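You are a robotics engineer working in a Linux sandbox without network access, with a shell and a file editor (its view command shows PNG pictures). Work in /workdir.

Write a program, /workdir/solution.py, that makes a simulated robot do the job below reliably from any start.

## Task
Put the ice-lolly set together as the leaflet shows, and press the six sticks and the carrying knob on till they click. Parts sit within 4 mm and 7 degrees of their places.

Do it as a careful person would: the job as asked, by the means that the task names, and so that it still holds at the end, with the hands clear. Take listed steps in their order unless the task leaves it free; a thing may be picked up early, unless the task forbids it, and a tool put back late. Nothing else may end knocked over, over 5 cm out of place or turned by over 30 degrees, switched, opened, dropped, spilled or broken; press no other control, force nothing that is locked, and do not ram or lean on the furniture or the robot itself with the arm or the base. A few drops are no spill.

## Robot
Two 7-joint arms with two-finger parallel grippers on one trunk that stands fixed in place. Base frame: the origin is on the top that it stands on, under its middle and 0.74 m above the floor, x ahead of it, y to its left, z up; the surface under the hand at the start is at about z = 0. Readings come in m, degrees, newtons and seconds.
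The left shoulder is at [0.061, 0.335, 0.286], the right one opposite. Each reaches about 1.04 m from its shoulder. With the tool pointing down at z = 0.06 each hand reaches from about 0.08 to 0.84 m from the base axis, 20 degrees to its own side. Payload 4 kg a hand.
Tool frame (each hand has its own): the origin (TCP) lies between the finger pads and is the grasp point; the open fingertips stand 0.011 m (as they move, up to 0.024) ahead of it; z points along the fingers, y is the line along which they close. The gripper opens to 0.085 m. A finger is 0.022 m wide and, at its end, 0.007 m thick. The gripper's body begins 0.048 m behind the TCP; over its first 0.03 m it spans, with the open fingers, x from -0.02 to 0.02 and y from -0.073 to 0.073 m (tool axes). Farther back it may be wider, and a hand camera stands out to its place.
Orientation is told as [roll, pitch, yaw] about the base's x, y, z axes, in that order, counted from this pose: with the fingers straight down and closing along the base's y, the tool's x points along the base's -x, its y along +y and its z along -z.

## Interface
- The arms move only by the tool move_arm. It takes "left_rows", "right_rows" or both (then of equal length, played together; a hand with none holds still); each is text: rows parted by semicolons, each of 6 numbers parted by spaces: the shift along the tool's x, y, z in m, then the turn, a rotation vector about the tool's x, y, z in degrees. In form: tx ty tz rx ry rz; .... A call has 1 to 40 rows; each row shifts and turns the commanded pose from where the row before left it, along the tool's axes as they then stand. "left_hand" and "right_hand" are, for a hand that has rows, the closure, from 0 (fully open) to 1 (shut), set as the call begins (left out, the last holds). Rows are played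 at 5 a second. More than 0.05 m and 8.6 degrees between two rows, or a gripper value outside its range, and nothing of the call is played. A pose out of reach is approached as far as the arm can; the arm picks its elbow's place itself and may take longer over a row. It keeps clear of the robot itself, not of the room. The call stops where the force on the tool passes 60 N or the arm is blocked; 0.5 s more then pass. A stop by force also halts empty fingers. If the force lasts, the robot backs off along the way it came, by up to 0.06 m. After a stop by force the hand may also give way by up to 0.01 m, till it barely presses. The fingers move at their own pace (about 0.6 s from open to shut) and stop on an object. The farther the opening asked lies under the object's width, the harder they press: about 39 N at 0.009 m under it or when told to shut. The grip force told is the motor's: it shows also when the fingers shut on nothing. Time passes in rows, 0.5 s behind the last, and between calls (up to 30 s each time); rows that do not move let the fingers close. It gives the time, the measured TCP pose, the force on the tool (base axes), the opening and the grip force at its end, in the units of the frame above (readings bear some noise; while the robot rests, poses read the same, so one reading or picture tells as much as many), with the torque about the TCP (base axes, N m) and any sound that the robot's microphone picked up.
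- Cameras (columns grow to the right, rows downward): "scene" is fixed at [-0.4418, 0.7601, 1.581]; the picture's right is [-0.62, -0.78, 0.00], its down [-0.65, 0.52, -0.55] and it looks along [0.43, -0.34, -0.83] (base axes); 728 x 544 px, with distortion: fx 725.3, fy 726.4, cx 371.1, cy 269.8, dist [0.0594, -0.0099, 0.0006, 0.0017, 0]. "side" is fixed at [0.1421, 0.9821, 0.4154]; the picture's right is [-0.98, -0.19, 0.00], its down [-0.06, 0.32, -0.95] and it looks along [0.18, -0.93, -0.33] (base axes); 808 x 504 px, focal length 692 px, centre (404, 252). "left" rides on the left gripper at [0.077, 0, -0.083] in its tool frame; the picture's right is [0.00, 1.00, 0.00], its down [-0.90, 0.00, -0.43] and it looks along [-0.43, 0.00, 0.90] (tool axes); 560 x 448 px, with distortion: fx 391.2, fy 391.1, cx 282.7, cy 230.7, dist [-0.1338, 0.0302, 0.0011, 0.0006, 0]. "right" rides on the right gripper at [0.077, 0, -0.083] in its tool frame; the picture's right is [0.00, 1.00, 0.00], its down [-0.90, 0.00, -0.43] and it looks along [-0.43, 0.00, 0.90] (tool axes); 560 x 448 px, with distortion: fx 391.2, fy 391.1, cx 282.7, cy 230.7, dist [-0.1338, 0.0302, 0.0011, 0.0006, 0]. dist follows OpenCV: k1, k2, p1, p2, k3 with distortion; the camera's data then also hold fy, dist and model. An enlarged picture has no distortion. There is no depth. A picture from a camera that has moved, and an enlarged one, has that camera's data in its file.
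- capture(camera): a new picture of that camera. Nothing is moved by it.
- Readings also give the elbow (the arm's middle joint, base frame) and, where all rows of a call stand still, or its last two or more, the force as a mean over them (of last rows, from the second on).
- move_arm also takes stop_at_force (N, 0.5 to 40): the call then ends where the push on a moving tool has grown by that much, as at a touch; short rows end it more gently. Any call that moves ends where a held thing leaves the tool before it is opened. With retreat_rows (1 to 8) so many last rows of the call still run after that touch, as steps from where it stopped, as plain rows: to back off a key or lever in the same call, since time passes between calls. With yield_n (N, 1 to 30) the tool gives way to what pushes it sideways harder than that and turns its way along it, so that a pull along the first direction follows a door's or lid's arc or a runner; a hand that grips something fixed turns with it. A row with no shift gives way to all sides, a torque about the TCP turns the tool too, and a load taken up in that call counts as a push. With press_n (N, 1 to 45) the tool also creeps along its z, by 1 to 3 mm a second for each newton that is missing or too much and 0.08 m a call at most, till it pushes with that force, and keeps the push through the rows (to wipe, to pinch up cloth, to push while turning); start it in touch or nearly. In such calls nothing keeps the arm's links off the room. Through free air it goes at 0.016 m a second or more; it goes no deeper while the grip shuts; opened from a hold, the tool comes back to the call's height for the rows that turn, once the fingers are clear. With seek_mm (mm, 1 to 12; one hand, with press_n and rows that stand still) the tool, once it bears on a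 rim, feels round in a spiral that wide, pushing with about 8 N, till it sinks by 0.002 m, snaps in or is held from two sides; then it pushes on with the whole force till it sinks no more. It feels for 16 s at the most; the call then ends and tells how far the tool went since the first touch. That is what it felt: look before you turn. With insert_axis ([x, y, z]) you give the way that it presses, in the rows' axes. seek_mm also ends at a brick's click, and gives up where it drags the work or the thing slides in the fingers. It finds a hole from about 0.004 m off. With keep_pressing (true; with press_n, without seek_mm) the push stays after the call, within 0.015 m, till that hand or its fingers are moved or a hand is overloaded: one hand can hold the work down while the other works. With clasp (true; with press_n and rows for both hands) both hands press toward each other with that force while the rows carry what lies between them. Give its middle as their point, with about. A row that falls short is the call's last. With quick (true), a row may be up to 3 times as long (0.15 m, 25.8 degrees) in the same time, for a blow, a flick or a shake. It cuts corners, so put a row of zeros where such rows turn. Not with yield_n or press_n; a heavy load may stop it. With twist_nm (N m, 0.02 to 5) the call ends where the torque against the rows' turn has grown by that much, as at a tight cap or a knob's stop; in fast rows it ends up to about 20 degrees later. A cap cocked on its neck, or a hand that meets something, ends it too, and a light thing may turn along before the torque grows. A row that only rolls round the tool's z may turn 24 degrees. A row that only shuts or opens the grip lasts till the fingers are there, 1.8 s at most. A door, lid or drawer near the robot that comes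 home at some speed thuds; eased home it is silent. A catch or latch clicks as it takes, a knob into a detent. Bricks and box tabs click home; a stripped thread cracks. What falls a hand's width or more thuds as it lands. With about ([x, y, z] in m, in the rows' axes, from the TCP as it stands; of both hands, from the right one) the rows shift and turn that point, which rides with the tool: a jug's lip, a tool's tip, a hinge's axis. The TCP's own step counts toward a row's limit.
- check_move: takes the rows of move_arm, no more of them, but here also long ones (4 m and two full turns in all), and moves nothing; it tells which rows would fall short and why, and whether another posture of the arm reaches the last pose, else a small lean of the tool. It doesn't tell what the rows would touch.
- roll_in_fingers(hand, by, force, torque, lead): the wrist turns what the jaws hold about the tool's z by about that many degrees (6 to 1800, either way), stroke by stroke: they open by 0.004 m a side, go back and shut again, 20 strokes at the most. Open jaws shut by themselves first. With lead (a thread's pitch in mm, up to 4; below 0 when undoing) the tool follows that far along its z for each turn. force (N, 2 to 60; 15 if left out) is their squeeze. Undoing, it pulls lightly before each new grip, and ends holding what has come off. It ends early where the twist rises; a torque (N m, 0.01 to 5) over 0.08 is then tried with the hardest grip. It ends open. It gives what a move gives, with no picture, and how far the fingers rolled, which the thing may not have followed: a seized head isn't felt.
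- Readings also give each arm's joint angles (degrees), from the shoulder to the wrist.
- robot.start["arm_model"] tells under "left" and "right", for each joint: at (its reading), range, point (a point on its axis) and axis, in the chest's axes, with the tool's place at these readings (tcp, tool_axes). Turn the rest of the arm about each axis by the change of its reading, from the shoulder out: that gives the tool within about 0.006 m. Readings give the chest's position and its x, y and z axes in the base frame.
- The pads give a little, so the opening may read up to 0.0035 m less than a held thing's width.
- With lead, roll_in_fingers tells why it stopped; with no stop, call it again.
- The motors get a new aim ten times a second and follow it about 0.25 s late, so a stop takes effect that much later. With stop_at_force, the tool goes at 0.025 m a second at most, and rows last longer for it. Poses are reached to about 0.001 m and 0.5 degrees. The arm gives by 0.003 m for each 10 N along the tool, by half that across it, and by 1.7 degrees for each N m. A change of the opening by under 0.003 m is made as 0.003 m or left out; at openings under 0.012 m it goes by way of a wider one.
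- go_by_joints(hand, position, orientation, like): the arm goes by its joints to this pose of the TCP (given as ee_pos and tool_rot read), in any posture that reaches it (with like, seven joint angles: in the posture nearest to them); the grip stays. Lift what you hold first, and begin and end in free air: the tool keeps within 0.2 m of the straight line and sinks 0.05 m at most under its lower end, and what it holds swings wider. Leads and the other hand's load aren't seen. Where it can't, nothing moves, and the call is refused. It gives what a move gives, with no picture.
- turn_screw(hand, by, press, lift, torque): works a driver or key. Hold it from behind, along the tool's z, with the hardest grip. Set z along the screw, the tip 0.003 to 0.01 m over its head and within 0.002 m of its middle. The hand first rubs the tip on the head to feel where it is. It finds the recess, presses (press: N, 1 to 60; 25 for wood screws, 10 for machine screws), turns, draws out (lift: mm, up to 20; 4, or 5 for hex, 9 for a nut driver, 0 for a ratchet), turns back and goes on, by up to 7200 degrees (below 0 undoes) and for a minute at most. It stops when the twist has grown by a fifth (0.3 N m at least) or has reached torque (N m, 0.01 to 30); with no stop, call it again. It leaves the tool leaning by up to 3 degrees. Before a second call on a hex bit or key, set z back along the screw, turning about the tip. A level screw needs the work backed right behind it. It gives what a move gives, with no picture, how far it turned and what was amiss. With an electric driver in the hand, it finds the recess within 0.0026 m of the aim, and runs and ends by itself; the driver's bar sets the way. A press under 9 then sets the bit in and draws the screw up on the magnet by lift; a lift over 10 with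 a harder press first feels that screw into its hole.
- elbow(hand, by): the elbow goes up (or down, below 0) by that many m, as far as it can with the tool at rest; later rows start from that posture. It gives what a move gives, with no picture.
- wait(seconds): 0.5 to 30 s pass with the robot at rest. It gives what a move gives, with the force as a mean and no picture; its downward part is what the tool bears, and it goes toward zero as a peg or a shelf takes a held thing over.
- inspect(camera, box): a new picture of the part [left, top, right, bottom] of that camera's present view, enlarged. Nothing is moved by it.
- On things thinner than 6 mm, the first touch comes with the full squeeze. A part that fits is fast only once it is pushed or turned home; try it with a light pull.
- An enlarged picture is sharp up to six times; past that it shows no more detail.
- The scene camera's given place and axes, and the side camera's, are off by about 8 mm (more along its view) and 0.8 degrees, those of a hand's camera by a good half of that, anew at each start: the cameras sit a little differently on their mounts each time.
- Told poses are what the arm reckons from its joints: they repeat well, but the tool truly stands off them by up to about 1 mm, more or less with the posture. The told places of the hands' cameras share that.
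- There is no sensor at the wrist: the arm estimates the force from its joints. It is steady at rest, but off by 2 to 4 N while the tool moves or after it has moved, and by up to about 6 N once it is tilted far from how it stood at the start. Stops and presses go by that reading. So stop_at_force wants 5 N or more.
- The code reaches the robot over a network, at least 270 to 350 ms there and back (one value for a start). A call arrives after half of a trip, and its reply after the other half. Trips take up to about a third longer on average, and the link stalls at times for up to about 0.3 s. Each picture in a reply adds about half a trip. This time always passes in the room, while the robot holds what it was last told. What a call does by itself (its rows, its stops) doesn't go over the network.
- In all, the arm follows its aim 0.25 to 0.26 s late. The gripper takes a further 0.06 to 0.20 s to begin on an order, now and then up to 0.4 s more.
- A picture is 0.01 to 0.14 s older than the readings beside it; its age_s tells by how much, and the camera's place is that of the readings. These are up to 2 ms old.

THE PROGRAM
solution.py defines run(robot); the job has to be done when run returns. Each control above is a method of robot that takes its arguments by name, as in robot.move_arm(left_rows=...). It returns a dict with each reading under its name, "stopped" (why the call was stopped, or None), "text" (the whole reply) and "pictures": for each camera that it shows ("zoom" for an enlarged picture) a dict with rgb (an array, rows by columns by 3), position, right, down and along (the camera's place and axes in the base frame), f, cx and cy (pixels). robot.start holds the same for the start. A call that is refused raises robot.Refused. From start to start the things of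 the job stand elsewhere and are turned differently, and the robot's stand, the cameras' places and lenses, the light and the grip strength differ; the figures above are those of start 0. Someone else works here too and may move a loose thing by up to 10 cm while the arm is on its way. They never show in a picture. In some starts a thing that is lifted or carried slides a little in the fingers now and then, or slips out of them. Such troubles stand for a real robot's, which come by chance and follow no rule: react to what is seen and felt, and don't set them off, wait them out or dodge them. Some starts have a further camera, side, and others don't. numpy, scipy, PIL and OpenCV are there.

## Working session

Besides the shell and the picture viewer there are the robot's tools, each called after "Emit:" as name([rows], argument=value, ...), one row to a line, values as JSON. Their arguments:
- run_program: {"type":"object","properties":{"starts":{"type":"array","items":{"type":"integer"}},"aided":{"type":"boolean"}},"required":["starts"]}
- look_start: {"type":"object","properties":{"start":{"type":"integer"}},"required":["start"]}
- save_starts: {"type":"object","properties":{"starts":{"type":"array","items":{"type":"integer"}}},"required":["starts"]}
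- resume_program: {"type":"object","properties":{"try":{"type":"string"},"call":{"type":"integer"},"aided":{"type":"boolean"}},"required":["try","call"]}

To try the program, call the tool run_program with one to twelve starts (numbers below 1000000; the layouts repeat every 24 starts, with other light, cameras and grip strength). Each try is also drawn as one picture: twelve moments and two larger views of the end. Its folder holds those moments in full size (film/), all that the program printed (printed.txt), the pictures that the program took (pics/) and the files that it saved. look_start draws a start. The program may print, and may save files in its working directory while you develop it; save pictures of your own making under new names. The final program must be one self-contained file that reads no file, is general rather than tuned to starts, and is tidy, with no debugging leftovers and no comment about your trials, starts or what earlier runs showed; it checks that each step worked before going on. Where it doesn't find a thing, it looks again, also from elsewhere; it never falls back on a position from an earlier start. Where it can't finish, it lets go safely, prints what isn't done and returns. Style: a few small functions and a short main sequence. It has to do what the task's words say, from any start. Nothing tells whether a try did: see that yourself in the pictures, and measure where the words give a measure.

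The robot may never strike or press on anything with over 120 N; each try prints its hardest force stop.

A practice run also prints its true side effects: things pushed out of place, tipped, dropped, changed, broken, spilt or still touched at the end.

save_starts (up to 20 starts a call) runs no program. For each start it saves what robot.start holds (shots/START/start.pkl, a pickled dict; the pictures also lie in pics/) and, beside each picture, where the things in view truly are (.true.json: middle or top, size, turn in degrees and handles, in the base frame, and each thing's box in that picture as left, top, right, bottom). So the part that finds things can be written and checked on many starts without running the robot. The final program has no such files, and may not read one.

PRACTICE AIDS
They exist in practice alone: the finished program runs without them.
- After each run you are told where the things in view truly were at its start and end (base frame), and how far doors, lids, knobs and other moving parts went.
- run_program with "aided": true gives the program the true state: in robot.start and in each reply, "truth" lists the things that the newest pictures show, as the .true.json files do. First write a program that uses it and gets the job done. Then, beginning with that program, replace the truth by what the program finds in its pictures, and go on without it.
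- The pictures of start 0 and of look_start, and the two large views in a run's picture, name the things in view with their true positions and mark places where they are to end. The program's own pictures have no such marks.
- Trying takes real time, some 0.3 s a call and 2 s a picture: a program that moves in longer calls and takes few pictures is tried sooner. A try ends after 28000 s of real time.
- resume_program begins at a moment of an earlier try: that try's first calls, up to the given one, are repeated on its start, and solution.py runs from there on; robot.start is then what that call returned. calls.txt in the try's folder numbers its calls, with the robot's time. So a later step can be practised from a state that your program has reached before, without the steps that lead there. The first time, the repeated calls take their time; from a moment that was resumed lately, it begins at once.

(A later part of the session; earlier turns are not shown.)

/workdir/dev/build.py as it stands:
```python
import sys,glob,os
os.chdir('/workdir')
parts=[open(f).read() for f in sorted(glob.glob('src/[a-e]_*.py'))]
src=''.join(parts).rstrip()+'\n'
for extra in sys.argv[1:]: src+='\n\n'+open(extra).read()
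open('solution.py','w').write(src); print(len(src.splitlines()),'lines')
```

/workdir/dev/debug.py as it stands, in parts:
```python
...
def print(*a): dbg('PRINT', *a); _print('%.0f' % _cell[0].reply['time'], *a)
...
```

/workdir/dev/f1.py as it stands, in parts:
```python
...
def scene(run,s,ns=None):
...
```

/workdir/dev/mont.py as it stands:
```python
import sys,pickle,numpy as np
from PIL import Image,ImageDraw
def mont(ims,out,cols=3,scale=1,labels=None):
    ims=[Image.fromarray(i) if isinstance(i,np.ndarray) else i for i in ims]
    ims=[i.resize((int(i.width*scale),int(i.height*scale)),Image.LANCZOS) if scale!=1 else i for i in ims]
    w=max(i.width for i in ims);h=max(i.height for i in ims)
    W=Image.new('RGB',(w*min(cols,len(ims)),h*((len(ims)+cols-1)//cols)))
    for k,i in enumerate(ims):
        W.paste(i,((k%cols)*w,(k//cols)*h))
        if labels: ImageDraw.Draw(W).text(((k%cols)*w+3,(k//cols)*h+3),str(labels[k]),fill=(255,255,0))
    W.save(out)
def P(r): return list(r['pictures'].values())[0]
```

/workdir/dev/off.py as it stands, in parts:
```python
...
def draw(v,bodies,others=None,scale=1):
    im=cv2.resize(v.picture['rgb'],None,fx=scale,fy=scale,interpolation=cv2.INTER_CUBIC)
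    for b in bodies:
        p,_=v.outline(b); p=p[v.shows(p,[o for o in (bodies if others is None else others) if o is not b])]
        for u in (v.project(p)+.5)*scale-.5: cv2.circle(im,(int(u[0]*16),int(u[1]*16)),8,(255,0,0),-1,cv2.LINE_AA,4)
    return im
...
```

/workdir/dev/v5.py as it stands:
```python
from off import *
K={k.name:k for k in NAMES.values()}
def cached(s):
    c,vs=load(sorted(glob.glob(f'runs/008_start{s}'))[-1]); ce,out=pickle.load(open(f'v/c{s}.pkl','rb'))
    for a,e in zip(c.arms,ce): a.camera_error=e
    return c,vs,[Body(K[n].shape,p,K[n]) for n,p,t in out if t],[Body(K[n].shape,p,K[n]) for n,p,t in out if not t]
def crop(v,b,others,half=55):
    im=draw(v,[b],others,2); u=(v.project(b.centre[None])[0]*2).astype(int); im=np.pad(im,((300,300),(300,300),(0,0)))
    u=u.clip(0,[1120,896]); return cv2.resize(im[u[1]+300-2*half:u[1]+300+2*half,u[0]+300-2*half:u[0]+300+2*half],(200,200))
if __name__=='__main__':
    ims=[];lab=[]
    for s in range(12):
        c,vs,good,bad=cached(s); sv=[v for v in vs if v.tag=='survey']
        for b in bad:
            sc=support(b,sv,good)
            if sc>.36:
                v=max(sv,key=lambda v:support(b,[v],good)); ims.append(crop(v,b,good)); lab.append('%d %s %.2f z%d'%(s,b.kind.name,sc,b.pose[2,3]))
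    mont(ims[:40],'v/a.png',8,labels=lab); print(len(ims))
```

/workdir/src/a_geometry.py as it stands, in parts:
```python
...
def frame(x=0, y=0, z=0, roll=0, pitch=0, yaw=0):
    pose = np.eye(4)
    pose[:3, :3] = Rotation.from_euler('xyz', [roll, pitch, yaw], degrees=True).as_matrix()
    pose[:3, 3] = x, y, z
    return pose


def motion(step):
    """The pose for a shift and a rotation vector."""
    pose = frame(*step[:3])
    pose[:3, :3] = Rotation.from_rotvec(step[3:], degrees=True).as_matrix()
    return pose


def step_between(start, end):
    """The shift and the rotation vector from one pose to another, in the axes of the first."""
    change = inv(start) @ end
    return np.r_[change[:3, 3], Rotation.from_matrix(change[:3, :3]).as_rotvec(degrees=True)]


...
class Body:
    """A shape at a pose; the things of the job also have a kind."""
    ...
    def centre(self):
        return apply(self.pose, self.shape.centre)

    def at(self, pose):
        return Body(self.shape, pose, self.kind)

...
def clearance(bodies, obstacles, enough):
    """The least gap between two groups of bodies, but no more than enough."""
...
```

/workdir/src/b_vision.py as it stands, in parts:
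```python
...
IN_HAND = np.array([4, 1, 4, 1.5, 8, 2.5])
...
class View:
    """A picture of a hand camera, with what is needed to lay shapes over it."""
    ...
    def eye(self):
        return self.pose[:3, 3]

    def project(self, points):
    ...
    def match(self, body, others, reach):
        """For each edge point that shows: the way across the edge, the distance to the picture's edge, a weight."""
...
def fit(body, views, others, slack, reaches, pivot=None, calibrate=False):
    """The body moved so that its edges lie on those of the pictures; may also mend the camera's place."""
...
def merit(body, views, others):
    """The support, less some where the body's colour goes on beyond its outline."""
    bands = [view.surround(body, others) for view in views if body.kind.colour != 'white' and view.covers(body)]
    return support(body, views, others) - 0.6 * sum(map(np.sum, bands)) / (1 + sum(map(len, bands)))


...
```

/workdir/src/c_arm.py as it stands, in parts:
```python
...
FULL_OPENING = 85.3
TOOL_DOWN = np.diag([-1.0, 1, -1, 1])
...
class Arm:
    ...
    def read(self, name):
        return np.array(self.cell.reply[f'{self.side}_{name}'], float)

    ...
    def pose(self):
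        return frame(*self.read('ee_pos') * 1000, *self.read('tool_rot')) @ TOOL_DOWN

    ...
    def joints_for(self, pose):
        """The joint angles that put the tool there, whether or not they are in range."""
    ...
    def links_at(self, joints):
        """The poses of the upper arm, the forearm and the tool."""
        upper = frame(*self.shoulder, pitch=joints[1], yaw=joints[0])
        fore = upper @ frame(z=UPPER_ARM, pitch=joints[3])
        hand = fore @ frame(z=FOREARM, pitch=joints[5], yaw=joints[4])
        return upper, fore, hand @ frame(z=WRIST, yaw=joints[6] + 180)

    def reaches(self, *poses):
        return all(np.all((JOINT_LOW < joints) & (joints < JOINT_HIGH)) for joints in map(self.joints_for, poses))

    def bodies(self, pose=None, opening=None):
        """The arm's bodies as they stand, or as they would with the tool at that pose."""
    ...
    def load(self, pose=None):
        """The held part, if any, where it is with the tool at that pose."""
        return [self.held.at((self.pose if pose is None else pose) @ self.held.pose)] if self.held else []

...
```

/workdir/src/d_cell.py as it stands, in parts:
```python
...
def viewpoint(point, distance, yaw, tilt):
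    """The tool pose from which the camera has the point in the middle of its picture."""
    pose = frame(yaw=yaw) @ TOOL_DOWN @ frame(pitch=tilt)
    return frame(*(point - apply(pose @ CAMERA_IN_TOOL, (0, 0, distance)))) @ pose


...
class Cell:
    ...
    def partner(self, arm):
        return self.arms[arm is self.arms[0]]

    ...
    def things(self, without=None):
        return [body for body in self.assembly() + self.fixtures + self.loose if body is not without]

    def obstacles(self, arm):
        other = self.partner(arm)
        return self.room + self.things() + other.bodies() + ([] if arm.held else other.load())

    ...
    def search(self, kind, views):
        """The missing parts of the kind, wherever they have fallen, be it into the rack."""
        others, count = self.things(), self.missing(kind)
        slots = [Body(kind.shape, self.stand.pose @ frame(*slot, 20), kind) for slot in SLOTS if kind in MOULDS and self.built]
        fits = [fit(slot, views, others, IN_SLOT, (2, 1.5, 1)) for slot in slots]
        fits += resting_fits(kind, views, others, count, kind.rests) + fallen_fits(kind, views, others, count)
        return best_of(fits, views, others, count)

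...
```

View /workdir/v/a.png

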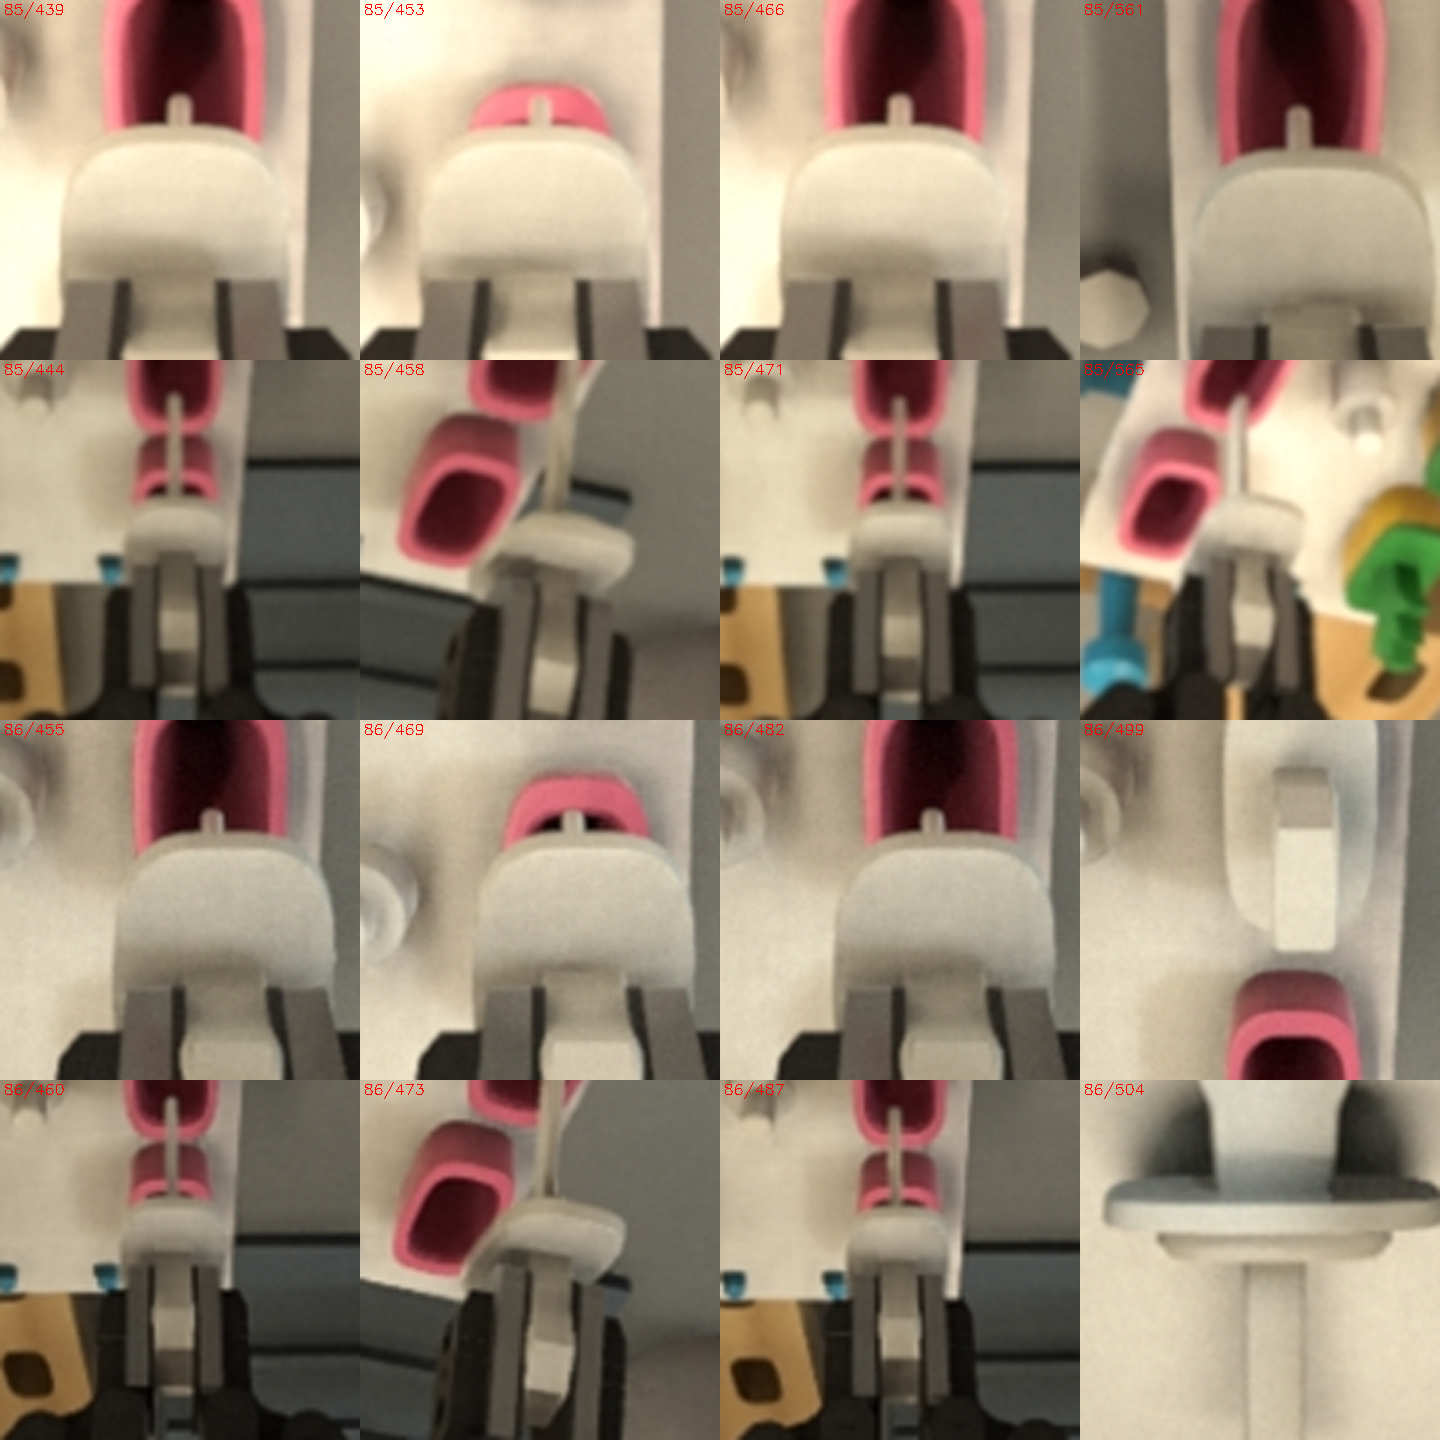

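```bash
cd /workdir; cp solution.py sol_clean_020.py; python3 dev/build.py dev/debug.py
```

```text
1658 lines
```

Emit:
run_program(starts=[85,86])

```text
start 85: the program ran to its end; ended at 1049 s after 492 calls; force stops 0; side effects: none; picture: runs/023_start85/film.png
truly, at the start (base frame, m): lolly stand middle [0.285, 0.07, 0.049], turned -90.0 degrees; lolly rack middle [0.208, 0.33, 0.037], turned -89.0 degrees; pink lolly mould middle [0.392, 0.495, 0.043], turned -124.0 degrees; pink lolly mould middle [0.448, 0.349, 0.043], turned -86.0 degrees; pink lolly mould middle [0.386, 0.34, 0.051], turned -90.0 degrees; yellow lolly mould middle [0.406, 0.132, 0.043], turned 54.0 degrees; yellow lolly mould middle [0.522, 0.454, 0.043], turned 15.0 degrees; yellow lolly mould middle [0.168, 0.145, 0.043], turned 169.0 degrees; white lolly stick middle [0.325, -0.2, 0.055], turned -90.0 degrees; white lolly stick middle [0.163, -0.033, 0.015], turned 83.0 degrees; white lolly stick middle [0.397, -0.06, 0.015], turned -116.0 degrees; green lolly stick middle [0.168, 0.07, 0.015], turned -123.0 degrees; green lolly stick middle [0.188, -0.23, 0.015], turned 35.0 degrees; green lolly stick middle [0.362, -0.39, 0.015], turned 175.0 degrees; carrying knob middle [0.261, -0.125, 0.061], turned -90.0 degrees; leaflet middle [0.55, 0.07, 0.133], turned -90.0 degrees
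truly, at the end (base frame, m): lolly stand middle [0.286, 0.07, 0.049], turned -90.0 degrees; lolly rack middle [0.287, 0.071, 0.104], turned -90.0 degrees; pink lolly mould middle [0.247, 0.136, 0.064], turned 90.0 degrees; pink lolly mould middle [0.247, 0.005, 0.064], turned -90.0 degrees; pink lolly mould middle [0.247, 0.071, 0.064], turned -90.0 degrees; yellow lolly mould middle [0.328, 0.071, 0.064], turned 90.0 degrees; yellow lolly mould middle [0.327, 0.137, 0.064], turned -90.0 degrees; yellow lolly mould middle [0.327, 0.004, 0.064], turned 89.0 degrees; white lolly stick middle [0.247, 0.136, 0.1], turned -90.0 degrees; white lolly stick middle [0.247, 0.004, 0.1], turned 89.0 degrees; white lolly stick middle [0.247, 0.071, 0.101], turned 90.0 degrees; green lolly stick middle [0.327, 0.004, 0.101], turned 89.0 degrees; green lolly stick middle [0.328, 0.072, 0.101], turned 91.0 degrees; green lolly stick middle [0.327, 0.136, 0.101], turned 89.0 degrees; carrying knob middle [0.287, 0.071, 0.142], turned -91.0 degrees; leaflet middle [0.546, 0.298, 0.833], turned -90.0 degrees
171 the white stick lies otherwise than it seemed
1048 The set is put together.
real 1729

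start 86: the program ran to its end; ended at 1011 s after 505 calls; force stops 0; side effects: none; picture: runs/023_start86/film.png
truly, at the start (base frame, m): lolly stand middle [0.285, 0.07, 0.049], turned -90.0 degrees; lolly rack middle [0.19, 0.375, 0.037], turned -90.0 degrees; pink lolly mould middle [0.276, 0.527, 0.043], turned 5.0 degrees; pink lolly mould middle [0.115, 0.104, 0.043], turned 105.0 degrees; pink lolly mould middle [0.395, 0.131, 0.043], turned 91.0 degrees; yellow lolly mould middle [0.31, 0.324, 0.051], turned -85.0 degrees; yellow lolly mould middle [0.489, 0.365, 0.043], turned 117.0 degrees; yellow lolly mould middle [0.432, 0.513, 0.043], turned -117.0 degrees; white lolly stick middle [0.325, -0.2, 0.055], turned -90.0 degrees; white lolly stick middle [0.143, -0.039, 0.015], turned -76.0 degrees; white lolly stick middle [0.504, -0.209, 0.015], turned -178.0 degrees; green lolly stick middle [0.242, -0.356, 0.015], turned 1.0 degrees; green lolly stick middle [0.272, -0.197, 0.015], turned -158.0 degrees; green lolly stick middle [0.408, -0.052, 0.015], turned 104.0 degrees; carrying knob middle [0.261, -0.125, 0.061], turned -90.0 degrees; mould block middle [0.341, 0.327, 0.018], turned -85.0 degrees
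truly, at the end (base frame, m): lolly stand middle [0.286, 0.07, 0.049], turned -90.0 degrees; lolly rack middle [0.287, 0.07, 0.104], turned -90.0 degrees; pink lolly mould middle [0.247, 0.135, 0.064], turned -90.0 degrees; pink lolly mould middle [0.247, 0.004, 0.064], turned 89.0 degrees; pink lolly mould middle [0.246, 0.071, 0.064], turned 91.0 degrees; yellow lolly mould middle [0.327, 0.004, 0.064], turned -89.0 degrees; yellow lolly mould middle [0.327, 0.071, 0.064], turned 89.0 degrees; yellow lolly mould middle [0.327, 0.136, 0.064], turned 88.0 degrees; white lolly stick middle [0.247, 0.005, 0.1], turned -91.0 degrees; white lolly stick middle [0.247, 0.135, 0.1], turned 90.0 degrees; white lolly stick middle [0.246, 0.069, 0.1], turned 91.0 degrees; green lolly stick middle [0.327, 0.137, 0.101], turned 87.0 degrees; green lolly stick middle [0.327, 0.004, 0.101], turned 90.0 degrees; green lolly stick middle [0.327, 0.071, 0.101], turned 89.0 degrees; carrying knob middle [0.287, 0.07, 0.142], turned -61.0 degrees; leaflet middle [0.546, 0.298, 0.833], turned -90.0 degrees
647 the green stick has to be laid down in the open first
1011 The set is put together.
real 1729
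```

```bash
cd /workdir; cat > dev/q7.py <<'E'
import glob,re,sys
for d in sorted(glob.glob('runs/01[6-9]_*')+glob.glob('runs/023_*')):
    L=open(d+'/log.txt').read().splitlines(); buf=[]
    for i,l in enumerate(L):
        m=re.search(r'refit (.*) v(\d+) sup (\S+) (NONE|d (.*)) at',l)
        if m: buf.append(m)
        if 'check_hold' in l or 'has slid' in l:
            b=[x for x in buf if x[2]==buf[-1][2]]; buf=[]
            if len(b)>1 and 'stick' in b[0][1]:
                f=lambda x:'%s %s'%(x[3],'NONE' if x[4]=='NONE' else ' '.join('%.0f'%float(v) for v in x[5].split()))
                print(d[5:],b[0][1][:5],'v'+b[0][2],' | '.join(f(x) for x in b[:2]),'+%d'%(len(b)-2) if len(b)>2 else '','SLID' if 'has slid' in l else '')
E
python3 dev/q7.py
```

```text
016_start42 green v308 0.38 2 -0 1 -0 7 0 | 0.36 2 0 2 1 6 0  
016_start42 green v360 0.47 8 0 2 0 0 0 | 0.40 8 0 0 1 -11 -0  
016_start42 green v412 0.40 4 -1 0 -0 -12 1 | 0.42 4 -1 0 -0 -12 1  
016_start42 white v464 0.46 4 -0 1 -0 -20 -0 | 0.46 0 0 -0 0 -0 0  
016_start42 white v566 0.38 1 -0 -2 0 1 0 | 0.41 -0 -0 1 -0 -0 0  
016_start42 white v689 0.43 0 1 0 -0 -0 1 | 0.46 0 1 0 -0 1 1  
016_start44 green v421 0.35 -4 -0 1 0 8 -0 | 0.34 -4 -0 1 0 9 -0  
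016_start44 green v509 0.37 -2 -0 2 -0 11 0 | 0.35 -1 -0 0 -0 7 0  
016_start44 white v574 0.37 1 0 -0 -1 8 -1 | 0.37 0 0 1 0 9 0  
016_start45 green v340 0.37 4 -1 -1 -0 -5 1 | 0.41 4 -1 -1 -0 -7 1  
016_start45 white v430 0.35 -7 -0 3 -0 6 1 | 0.40 -7 -1 -2 -0 11 1  
016_start45 white v603 0.39 -0 -0 0 -0 0 1 | 0.42 -1 0 -0 -1 1 1  
016_start46 green v408 0.39 -0 -0 -1 -0 -2 -0 | 0.39 -0 -0 1 -0 -1 -0  
016_start46 green v454 0.39 7 0 -2 -0 -5 -0 | 0.39 6 0 -0 -0 -6 -0  
016_start46 white v504 0.41 4 0 1 0 -20 0 | 0.45 0 1 -2 0 -0 -0  
016_start46 white v538 0.30 -4 0 1 0 6 0 | 0.37 -7 0 2 -0 10 0  
016_start47 white v540 0.48 -0 0 -0 0 -9 -0 | 0.55 -1 0 1 0 -9 -0  
016_start47 white v553 0.44 4 -0 2 -0 -19 -0 | 0.49 -0 -0 0 -0 -0 -0  
017_start66 white v417 0.43 4 -0 2 -0 -20 0 | 0.44 2 -0 -2 -0 -0 0  
017_start67 white v379 0.01 NONE | 0.28 -1 0 -1 0 -0 -0  
017_start67 white v390 0.30 4 1 -0 -0 -17 -1 | 0.28 0 0 -0 -0 0 -1  
017_start70 green v453 0.44 0 -0 -1 0 1 0 | 0.41 0 -0 -1 -0 2 -0  
017_start70 white v580 0.39 1 1 -3 0 -0 1 | 0.37 0 1 -4 -0 -0 1  
017_start70 white v591 0.42 0 -0 1 -0 0 -0 | 0.39 0 -0 2 -0 0 -0  
018_start51 green v275 0.40 -0 0 2 0 0 0 | 0.42 -0 0 2 0 -0 0  
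018_start51 white v659 0.35 1 -0 1 0 -0 0 | 0.35 2 -0 -2 -0 1 -0  
018_start51 white v670 0.33 -0 0 2 -0 -2 -0 | 0.32 0 0 -1 0 0 -0  
018_start52 green v251 0.42 7 1 -1 0 -6 -1 | 0.38 7 1 -0 0 -6 -1  
018_start52 green v304 0.43 -1 0 1 -0 7 -0 | 0.44 -2 0 2 0 9 -1  
018_start52 green v514 0.42 -0 0 1 -0 0 0 | 0.40 -0 0 1 0 0 0  
018_start53 white v540 0.43 6 -1 0 -0 -11 1 | 0.47 6 -1 -0 -0 -10 0  
018_start53 white v551 0.39 4 -0 0 -0 -18 -0 | 0.42 0 0 -1 0 0 0  
018_start53 white v617 0.29 5 -0 -0 -0 -6 0 | 0.41 7 -0 -0 -0 -10 0  
018_start57 green v483 0.35 0 -0 0 -1 -1 0 | 0.40 -0 -0 -1 0 -2 -1  
018_start57 green v642 0.31 -0 -0 -1 -1 -2 -0 | 0.39 -1 -0 -1 0 -1 -0  
018_start57 white v692 0.37 -4 0 2 0 6 -0 | 0.37 -4 0 4 1 5 -0  
018_start57 white v725 0.43 7 0 -2 0 -10 -0 | 0.52 7 0 -2 0 -10 -0  
018_start57 white v760 0.43 -2 0 -1 0 7 0 | 0.39 -3 0 -2 0 7 -0  
018_start58 green v399 0.43 0 0 -0 0 -1 0 | 0.38 0 0 -0 -0 -1 1  
018_start58 white v535 0.32 6 0 2 1 -10 0 | 0.45 6 0 2 -0 -11 0  
018_start58 white v625 0.37 -0 -0 0 0 -0 0 | 0.38 -0 0 0 0 -0 0  
018_start59 green v327 0.43 2 0 0 0 -5 -0 | 0.40 2 0 1 0 -5 -0  
018_start59 green v582 0.45 2 -0 -5 -0 -2 -0 | 0.42 3 -0 -2 0 -2 -1  
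018_start59 green v593 0.46 -1 0 -2 0 1 0 | 0.41 -0 0 0 -0 0 0  
018_start59 white v636 0.35 7 0 3 0 -10 0 | 0.41 6 1 3 0 -8 -0  
018_start59 white v647 0.40 -3 0 1 -0 18 0 | 0.39 0 0 0 0 0 -0  
018_start59 white v782 0.36 -1 0 -0 0 -0 -0 | 0.41 -1 0 0 -0 -1 -0  
019_start48 green v285 0.37 -0 -0 1 0 0 -1 | 0.37 0 -0 0 -0 -2 0  
019_start48 green v390 0.47 -0 0 0 0 1 -0 | 0.42 -0 0 0 0 2 -0  
019_start48 white v444 0.35 1 0 -0 -0 0 0 | 0.45 1 0 -1 -0 -0 0  
019_start48 white v495 0.43 -3 0 0 -0 19 -0 | 0.41 1 0 0 -0 0 0  
019_start48 white v553 0.36 0 0 0 0 2 0 | 0.40 0 -0 -0 -0 0 0  
019_start50 green v359 0.43 0 1 1 0 0 -1 | 0.40 0 1 1 0 0 -1  
019_start50 white v508 0.40 -4 0 1 -0 18 0 | 0.40 -1 0 -2 0 -1 0  
019_start54 green v473 0.48 -0 0 1 0 -0 -1 | 0.45 -0 0 2 0 -0 -1  
019_start54 white v551 0.43 -3 -0 1 -0 19 -0 | 0.37 -3 1 -2 1 3 0  
019_start54 white v562 0.43 -3 -0 1 0 17 -1 | 0.37 -0 -0 -1 -1 -2 -0  
019_start54 white v628 0.42 3 0 -6 0 -3 0 | 0.38 3 -0 -6 -0 -3 -0  
019_start54 white v639 0.34 0 0 0 0 -1 -0 | 0.34 0 -0 -0 -0 -0 -0  
019_start55 white v523 0.33 -0 0 -0 0 -0 -0 | 0.39 0 -0 -1 -0 0 -0  
019_start60 green v422 0.42 0 -1 0 -0 -2 -1 | 0.39 1 -1 2 -0 -1 -1  
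019_start60 green v435 0.40 -0 -0 -1 0 -1 0 | 0.39 1 0 1 0 0 -0  
019_start61 green v445 0.38 -0 0 -0 0 0 -0 | 0.37 0 0 -2 1 1 -0  
019_start61 white v614 0.38 -1 -0 -3 -0 -1 0 | 0.38 0 -0 -0 0 0 -0  
023_start86 green v359 0.42 0 -1 -0 -0 0 -1 | 0.42 0 -1 -0 -0 -2 -0  
023_start86 white v405 0.42 3 -0 0 -0 -18 -1 | 0.39 -0 0 -1 0 -0 -1  
```

```bash
cd /workdir; grep -n "v405\|v41[0-9]" runs/023_start86/log.txt | cut -c1-170; grep "refit white stick" runs/023_start85/log.txt | cut -c1-150 | sed -n 1,14p; cat dev/mo.py; sed -n 8,40p dev/off.py
```

```text
514:405   817 refit white stick v405 sup 0.42 d 3.3 -0.0 0.4 -0.4 -18.3 -0.7 at 246.5 72.9 173.8 -0.1 -18.4 89.8
523:414   839 refit white stick v405 sup 0.39 d -0.2 0.5 -0.6 0.2 -0.3 -0.9 at 246.0 69.4 172.8 0.3 -0.4 89.5
525:414   839 refit rack v405 sup 0.30 d -0.2 0.5 0.0 0.0 -0.0 -0.0 at 286.8 69.2 84.9 0.0 0.0 -89.9
 73   171 refit white stick v73 sup 0.10 NONE at 385.8 -55.6 11.7 80.6 -0.9 -118.3
 82   195 refit white stick v82 sup 0.58 d 0.2 -0.2 -0.5 0.1 0.2 0.0 at 390.6 -58.2 13.0 103.1 -0.6 -116.0
368   782 refit white stick v368 sup 0.58 d -1.4 -0.8 0.8 1.4 -1.8 0.4 at 534.6 -276.7 12.8 103.4 0.0 43.2
382   814 refit white stick v381 sup 0.60 d 0.8 0.9 -0.5 0.0 0.2 0.4 at 249.5 -10.9 225.7 26.0 -36.8 -151.0
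396   845 refit white stick v396 sup 0.38 d 0.8 -0.1 1.0 0.4 -1.8 0.5 at 246.2 72.5 174.2 0.4 -1.7 90.5
402   856 refit white stick v402 sup 0.34 d -0.3 0.3 0.4 0.3 -1.1 -0.4 at 246.9 71.3 107.5 0.3 -1.1 -90.4
409   871 refit white stick v409 sup 0.48 d 0.4 -0.3 0.5 -0.1 -0.0 0.0 at 324.9 -200.3 62.4 -0.3 0.3 90.1
417   885 refit white stick v417 sup 0.42 d 0.0 0.5 0.7 0.3 -0.3 0.2 at 246.6 136.7 173.0 0.2 -0.2 90.2
425   901 refit white stick v425 sup 0.40 d -0.0 -0.1 -0.1 0.5 -0.6 1.0 at 246.2 136.2 107.0 0.5 -0.6 -89.0
430   914 refit white stick v430 sup 0.76 d 0.3 0.1 0.2 0.7 -0.1 0.2 at 169.3 -34.7 11.0 104.2 1.0 82.6
445   950 refit white stick v444 sup 0.56 d 0.6 3.1 -0.2 -0.8 0.1 -0.4 at 251.0 -12.2 225.9 25.4 -36.3 -152.1
459   981 refit white stick v459 sup 0.34 d 0.8 -0.1 -0.6 0.4 -0.3 0.5 at 246.1 6.0 171.9 0.3 -0.5 90.7
466   995 refit white stick v466 sup 0.43 d 0.4 -0.2 -0.3 0.2 0.7 -0.8 at 246.7 4.7 106.8 0.2 0.7 -90.7
import sys,glob,cv2
sys.path.insert(0,'/workdir/dev')
from mont import mont
# mo.py run:start:n ...
ims=[];lab=[]
for a in sys.argv[1:]:
    r,s,n=a.split(':')
    for f in sorted(glob.glob('/workdir/runs/%03d_start%s/o%03d_*.jpg'%(int(r),s,int(n))))[:2]:
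        ims.append(cv2.imread(f)[...,::-1].copy()); lab.append(s+' '+f.split('/')[-1][:-4])
mont(ims,'/workdir/v/a.png',3 if len(ims)>4 else 2,labels=lab)
    def __init__(s): s.arms=[Arm(s,'left'),Arm(s,'right')]
    def partner(s,a): return s.arms[a is s.arms[0]]
def load(folder):
    c=FakeCell(); vs=[]
    for e in pickle.load(open(folder+'/log.pkl','rb')):
        c.reply=e['reply']; v=View(e['pic'],c.arms[e['side']=='right']); v.tag=e['tag']; vs.append(v)
    return c,vs
NAMES={'lolly stand':STAND,'lolly rack':RACK,'yellow lolly mould':YELLOW_MOULD,'pink lolly mould':PINK_MOULD,'green lolly stick':GREEN_STICK,'white lolly stick':WHITE_STICK,'carrying knob':KNOB,'leaflet':LEAFLET,'mould block':MOULD_BLOCK,'stick block':STICK_BLOCK}
def truebody(t):
    k=NAMES[t['name']]; p=frame(*np.array(t['centre'])*1000,roll=t['tilt'],yaw=t['yaw']+(90 if k is LEAFLET else 0))@frame(*-k.shape.centre)
    return Body(k.shape,p,k)
def truth(s):
    things={}
    for f in glob.glob(f'shots/{s%24}/pics/*.true.json'):
        for t in json.load(open(f))['things']: things[(t['name'],tuple(t['centre']))]=t
    return [truebody(t) for t in things.values() if t['name'] in NAMES]
def draw(v,bodies,others=None,scale=1):
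    im=cv2.resize(v.picture['rgb'],None,fx=scale,fy=scale,interpolation=cv2.INTER_CUBIC)
    for b in bodies:
        p,_=v.outline(b); p=p[v.shows(p,[o for o in (bodies if others is None else others) if o is not b])]
        for u in (v.project(p)+.5)*scale-.5: cv2.circle(im,(int(u[0]*16),int(u[1]*16)),8,(255,0,0),-1,cv2.LINE_AA,4)
    return im
def show(p): return np.r_[p[:3,3],Rotation.from_matrix(p[:3,:3]).as_euler('xyz',degrees=True)].round(1)

COL={'blue':(40,130,200),'green':(30,150,40),'pink':(230,80,140),'yellow':(220,190,0),'wood':(190,140,80),'white':(170,170,170)}
def plan_view(bodies,marks=(),sc=0.5):
    im=np.full((int(780*sc),int(1280*sc),3),255,np.uint8)
    P=lambda p:(np.c_[(700-p[:,1])*sc,(760-p[:,0])*sc]*16).astype(np.int32)
    for b in bodies:
        for piece in b.shape.pieces:
            cv2.polylines(im,[cv2.convexHull(P(apply(b.pose,piece)))],True,COL[b.kind.colour] if b.kind else (0,0,0),1,cv2.LINE_AA,4)
    for m in marks: cv2.circle(im,tuple(P(m.centre[None])[0].tolist()),int(60*sc*16),(255,0,0),1,cv2.LINE_AA,4)
    return im
```

```bash
cd /workdir; cat > dev/q8.py <<'E'
"""collect in-hand checks of end-on sticks as test cases"""
from f1 import *
import re,copy as cp
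def case(run,s,ns):
    c,vs,T=scene(run,s,ns); e=pickle.load(open('runs/%03d_start%d/v%03d.pkl'%(run,s,ns[0]),'rb')); c.reply=e['reply']
    arm=vs[0].arm; n,p=e['held'][0]; arm.held=Body(K[n].shape,inv(arm.pose)@p,K[n]); return c,vs,arm
def rebuilt(s,ns,like):
    """views of run 022 with the state of a logged view"""
    c,vs,arm=case(23,s,[like]); out=[]; reply=dict(c.reply); first=None
    for n in ns:
        f=glob.glob('runs/022_start%d/pics/%03d_*.png'%(s,n))[0]; side=f.split('_')[-1][:-4]; d=json.load(open(f[:-3]+'json')); d['rgb']=cv2.imread(f)[...,::-1].copy()
        a=c.arms[side=='left']; told=frame(*np.array(d['position'])*1000); told[:3,:3]=Rotation.from_matrix(np.c_[d['right'],d['down'],d['along']]).as_matrix()
        e=[pickle.load(open(x,'rb')) for x in sorted(glob.glob('runs/023_start%d/v*.pkl'%s))[:10]]; e=[x for x in e if x['side']==side][0]
        c.reply=e['reply']; rel=inv(a.pose)@View(e['pic'],a).told; pose=told@inv(rel)
        reply=dict(reply); reply[side+'_ee_pos']=pose[:3,3]/1000; reply[side+'_tool_rot']=Rotation.from_matrix((pose@TOOL_DOWN)[:3,:3]).as_euler('xyz',degrees=True); reply[side+'_elbow']=a.links_at(a.joints_for(pose))[1][:3,3]/1000
        if a is not arm: reply[side+'_width']=.085
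        c.reply=reply; out.append(View(d,a)); first=first or reply
    c.reply=first
    return c,out,arm
def cases(runs):
    for d in sorted(sum([glob.glob('runs/%03d_*'%r) for r in runs],[])):
        run,s=int(d[5:8]),int(d.split('start')[1]); L=open(d+'/log.txt').read().splitlines(); buf=[]
        for l in L:
            m=re.search(r'^ *(\d+) .*refit (.*) v(\d+) sup (\S+) (NONE|d (.*)) at',l)
            if m: buf.append(m)
            if 'check_hold' in l or 'has slid' in l:
                b=[x for x in buf if x[3]==buf[-1][3]]; buf=[]
                if not b: continue
                n=int(b[0][3])
                if int(b[0][1])!=n: continue
                ns=[n]+[k for k in range(n+1,int(b[-1][1])+1) if os.path.exists(d+'/v%03d.pkl'%k)]
                yield run,s,ns,b[0][2]
def allfits(body,views,others,slack,pivot):
    nudges=[np.zeros(6)]+[t*np.eye(6)[i]*min(1.5*slack[i],5 if i<3 else 9) for i in np.flatnonzero(slack>=3) for t in ((1,-1,2,-2) if slack[i]>=8 else (1,-1))]
    return [fit(body.at(pivot@motion(n)@inv(pivot)@body.pose),views,others,slack,(4,3,2,1.2,.8),pivot) for n in nudges]
def evidence(body,views,others):
    t=0
    for v in views:
        _,ac,mis,sc,w=v.match(body,others,2.5); t+=(np.sqrt(w)/(1+(mis/np.maximum(.7,1.1/sc))**4)).sum()
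    return t
if __name__=='__main__':
    ims=[]
    for s,ns,like in ((85,[439,444],396),(85,[466,471],396),(86,[455,460],405),(86,[482,487],405),(86,[469,473],405)):
        c,vs,arm=rebuilt(s,ns,like); part=arm.load()[0]; pv=arm.pose@frame(z=12); o=c.things()
        for V in (vs[:1],vs):
            F=allfits(part,V,o,IN_HAND,pv); print(s,ns[:len(V)],' | '.join('%.0f,%.0f,%.0f° %.2f e%.0f'%(*step_between(part.pose,f.pose)[[0,2,4]],merit(f,V,o),evidence(f,V,o)) for f in F))
        ms=[merit(f,vs,o) for f in F]
        for b in (F[0],F[int(np.argmax(ms))]):
            for v in vs:
                u=(v.project(b.centre[None])[0]*3).astype(int); ims.append(np.pad(draw(v,[b],o,3),((200,200),(200,200),(0,0)))[u[1]+50:u[1]+350,u[0]+50:u[0]+350])
    mont(ims,'v/a.png',4)
E
export OMP_NUM_THREADS=1 OPENBLAS_NUM_THREADS=1; python3 dev/q8.py
```

```text
85 [439] 0,-1,-1° 0.36 e44 | -3,3,-1° 0.27 e45 | 2,-1,2° 0.21 e25 | 1,-3,1° 0.27 e37 | -2,4,0° 0.26 e40 | -4,1,11° 0.23 e35 | 1,-0,-2° 0.33 e41 | -7,0,20° 0.26 e38 | 3,1,-16° 0.28 e36
85 [439, 444] 1,-3,0° 0.25 e79 | -3,1,-1° 0.20 e90 | 2,-1,2° 0.20 e52 | 1,-3,1° 0.26 e81 | -3,6,0° 0.22 e78 | -2,-1,9° 0.20 e63 | 1,-2,-1° 0.25 e74 | -8,1,23° 0.19 e67 | 3,1,-16° 0.26 e70
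85 [466] 0,-1,-1° 0.34 e42 | -4,3,0° 0.26 e47 | 1,-0,2° 0.22 e28 | 1,-3,1° 0.28 e38 | -2,4,0° 0.27 e41 | -4,2,10° 0.26 e36 | 1,-0,-2° 0.32 e39 | -6,0,19° 0.24 e36 | 3,1,-15° 0.28 e34
85 [466, 471] 1,-3,1° 0.25 e79 | -3,0,-2° 0.23 e98 | 2,-0,2° 0.14 e52 | 2,-4,1° 0.25 e78 | -4,7,0° 0.25 e86 | -2,-2,12° 0.22 e69 | 1,-3,-0° 0.28 e77 | -7,0,20° 0.20 e63 | 2,2,-13° 0.21 e70
86 [455] -0,0,-0° 0.33 e47 | -2,-0,0° 0.18 e40 | 2,-1,1° 0.23 e26 | 1,-4,2° 0.33 e38 | -1,4,-4° 0.33 e43 | -1,-1,8° 0.29 e38 | 0,1,-2° 0.31 e40 | -7,1,21° 0.16 e35 | 4,0,-19° 0.36 e43
86 [455, 460] 0,-1,0° 0.36 e93 | -1,-0,-1° 0.29 e94 | 2,-1,2° 0.22 e63 | 1,-2,1° 0.32 e87 | -1,3,-1° 0.23 e83 | -0,-2,5° 0.25 e75 | 1,-1,-1° 0.35 e92 | -3,-2,13° 0.22 e73 | 3,2,-15° 0.30 e79
86 [482] -0,0,-0° 0.34 e47 | -4,1,3° 0.21 e35 | 2,-1,2° 0.25 e29 | 1,-3,2° 0.29 e35 | -0,3,-3° 0.34 e44 | -1,-1,8° 0.29 e40 | 0,1,-2° 0.39 e46 | -7,1,21° 0.15 e34 | 4,0,-19° 0.35 e43
86 [482, 487] 1,-2,0° 0.37 e93 | -2,0,-1° 0.29 e104 | 2,-0,2° 0.25 e71 | 1,-3,1° 0.36 e92 | -0,3,-3° 0.28 e91 | 1,-2,1° 0.36 e93 | 1,-0,-5° 0.31 e90 | -3,-2,14° 0.26 e80 | 2,2,-14° 0.30 e101
86 [469] -0,1,-1° 0.40 e51 | -7,0,0° 0.16 e31 | -0,-1,3° 0.29 e37 | 1,-4,2° 0.28 e36 | -1,2,-2° 0.41 e51 | -1,-1,6° 0.29 e40 | -0,1,-2° 0.44 e51 | -7,1,20° 0.16 e36 | 4,0,-19° 0.31 e38
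86 [469, 473] 0,-1,-0° 0.48 e138 | -2,-0,-0° 0.44 e147 | 1,2,-1° 0.26 e69 | 1,-1,0° 0.47 e132 | -1,4,-4° 0.33 e85 | -2,1,6° 0.30 e112 | 1,1,-5° 0.34 e108 | -7,1,20° 0.22 e91 | 3,1,-18° 0.34 e90
```

View /workdir/v/a.png

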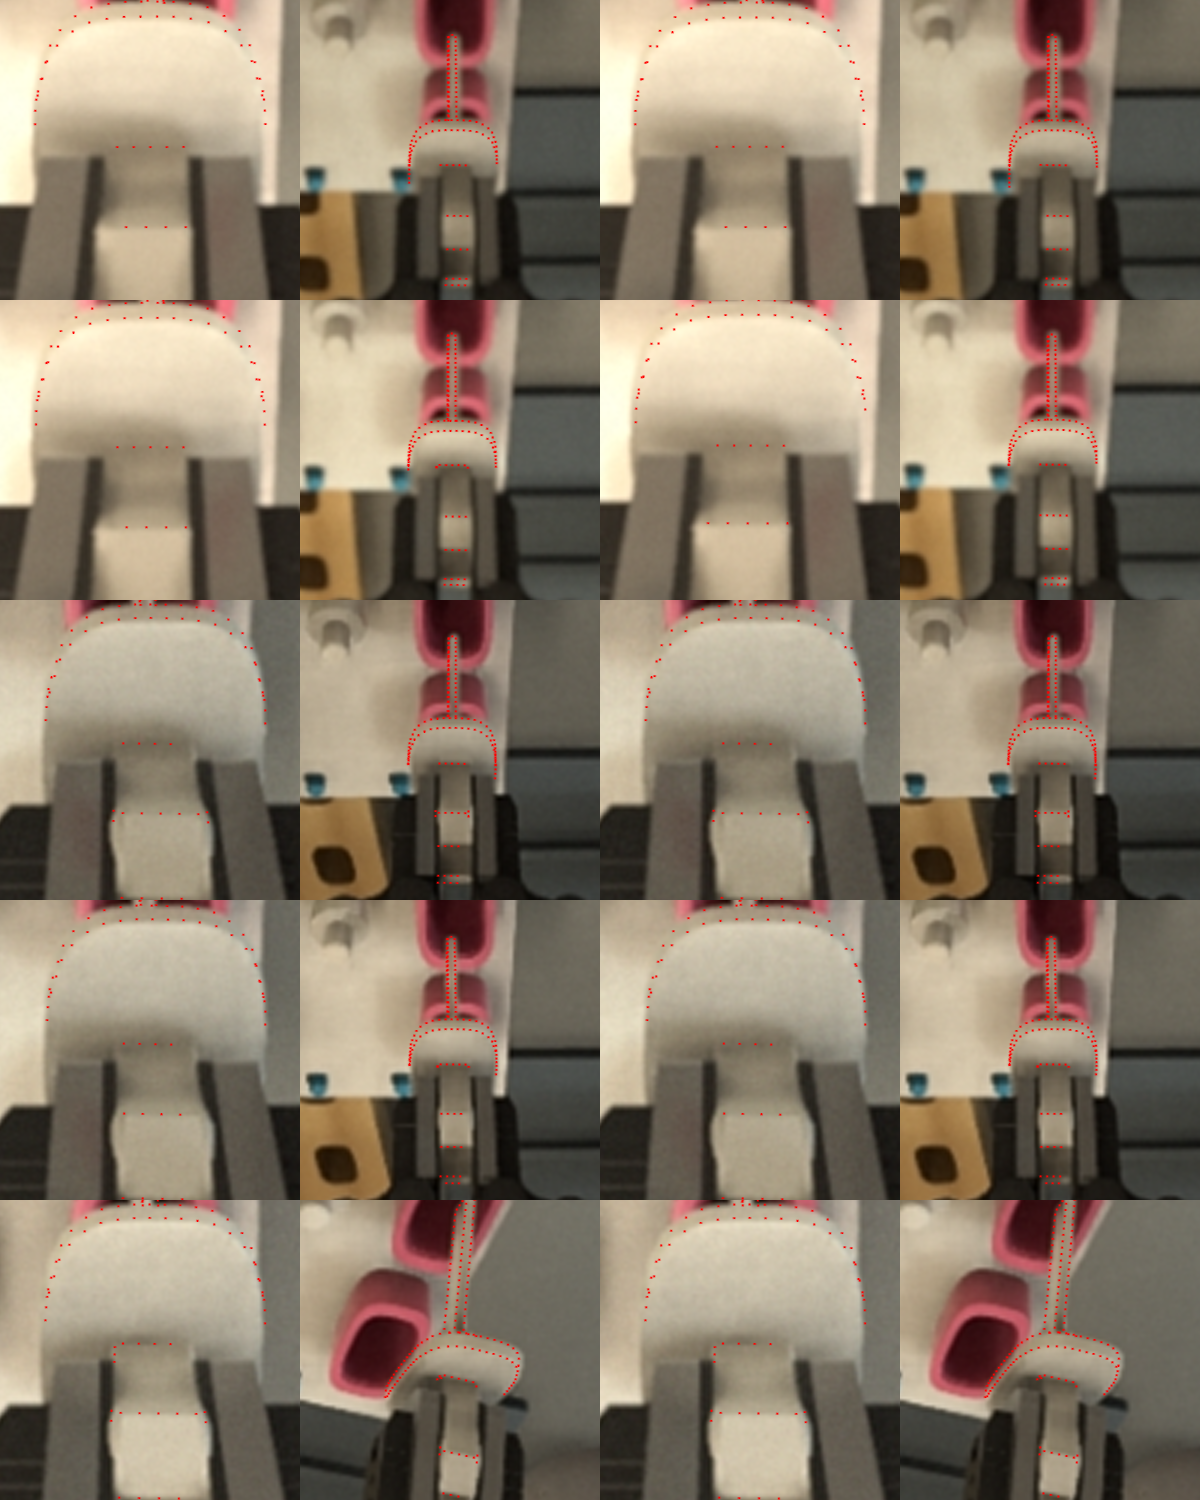

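```bash
cd /workdir; cat > dev/q9.py <<'E'
from q8 import *
import collections
G=[(t,u) for t in (-25,-10,5) for u in (30,50,70,90,110,130,150)]
tab=collections.Counter(); n=0
for run,s,ns,name in cases([17,19,23]):
    if 'stick' not in name: continue
    c,vs,holder=case(run,s,ns[:1]); arm=c.partner(holder)
    if holder.held.pose[2,2]>-.7: continue
    pt=holder.load()[0].centre; row=''; obs=c.obstacles(arm)
    for t,u in G:
        ch='.'
        for i,d in enumerate((250,310,370)):
            pose=viewpoint(pt,d,180+u*arm.outward,t)
            if arm.reaches(pose) and clearance(arm.bodies(pose,FULL_OPENING),obs,30)==30: ch=str(i); break
        row+=ch+(' ' if u==150 else '')
    tab[(holder.side,name[:5],row)]+=1
for k,v in sorted(tab.items()): print(*k,v)
E
export OMP_NUM_THREADS=1 OPENBLAS_NUM_THREADS=1; time python3 dev/q9.py
```

```text
left green ....... ....... .......  7
left green ....... ......2 .......  1
left green ....2.. ....... .......  8
left green ....2.. ......2 .......  3
left green ....2.1 ....... .......  9
left green ....2.2 ....... .......  1
left green ...22.. ....... .......  2
left white ....2.. ......2 .......  1
left white ...2... ....... .......  15
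left white ...2... ......2 .......  1
left white ...2... ...2..2 .......  2
left white ...22.. ......2 .......  1
right green ....2.1 ....... .......  2
right green ....2.1 ......2 .......  1
right green ....22. ....... .......  1
right green ....221 ....... .......  10
right green ....222 ....... .......  2
right green ...2221 ....... .......  1
right white ...22.. ....... .......  8
right white ...22.1 ....... .......  6
right white ...22.1 ......2 .......  2
right white ...222. ....... .......  3
right white ...222. ......2 .......  1
right white ...2221 ....... .......  2
right white ...2221 ......2 .......  3
real	0m32.399s
user	0m29.591s
sys	0m0.936s
```

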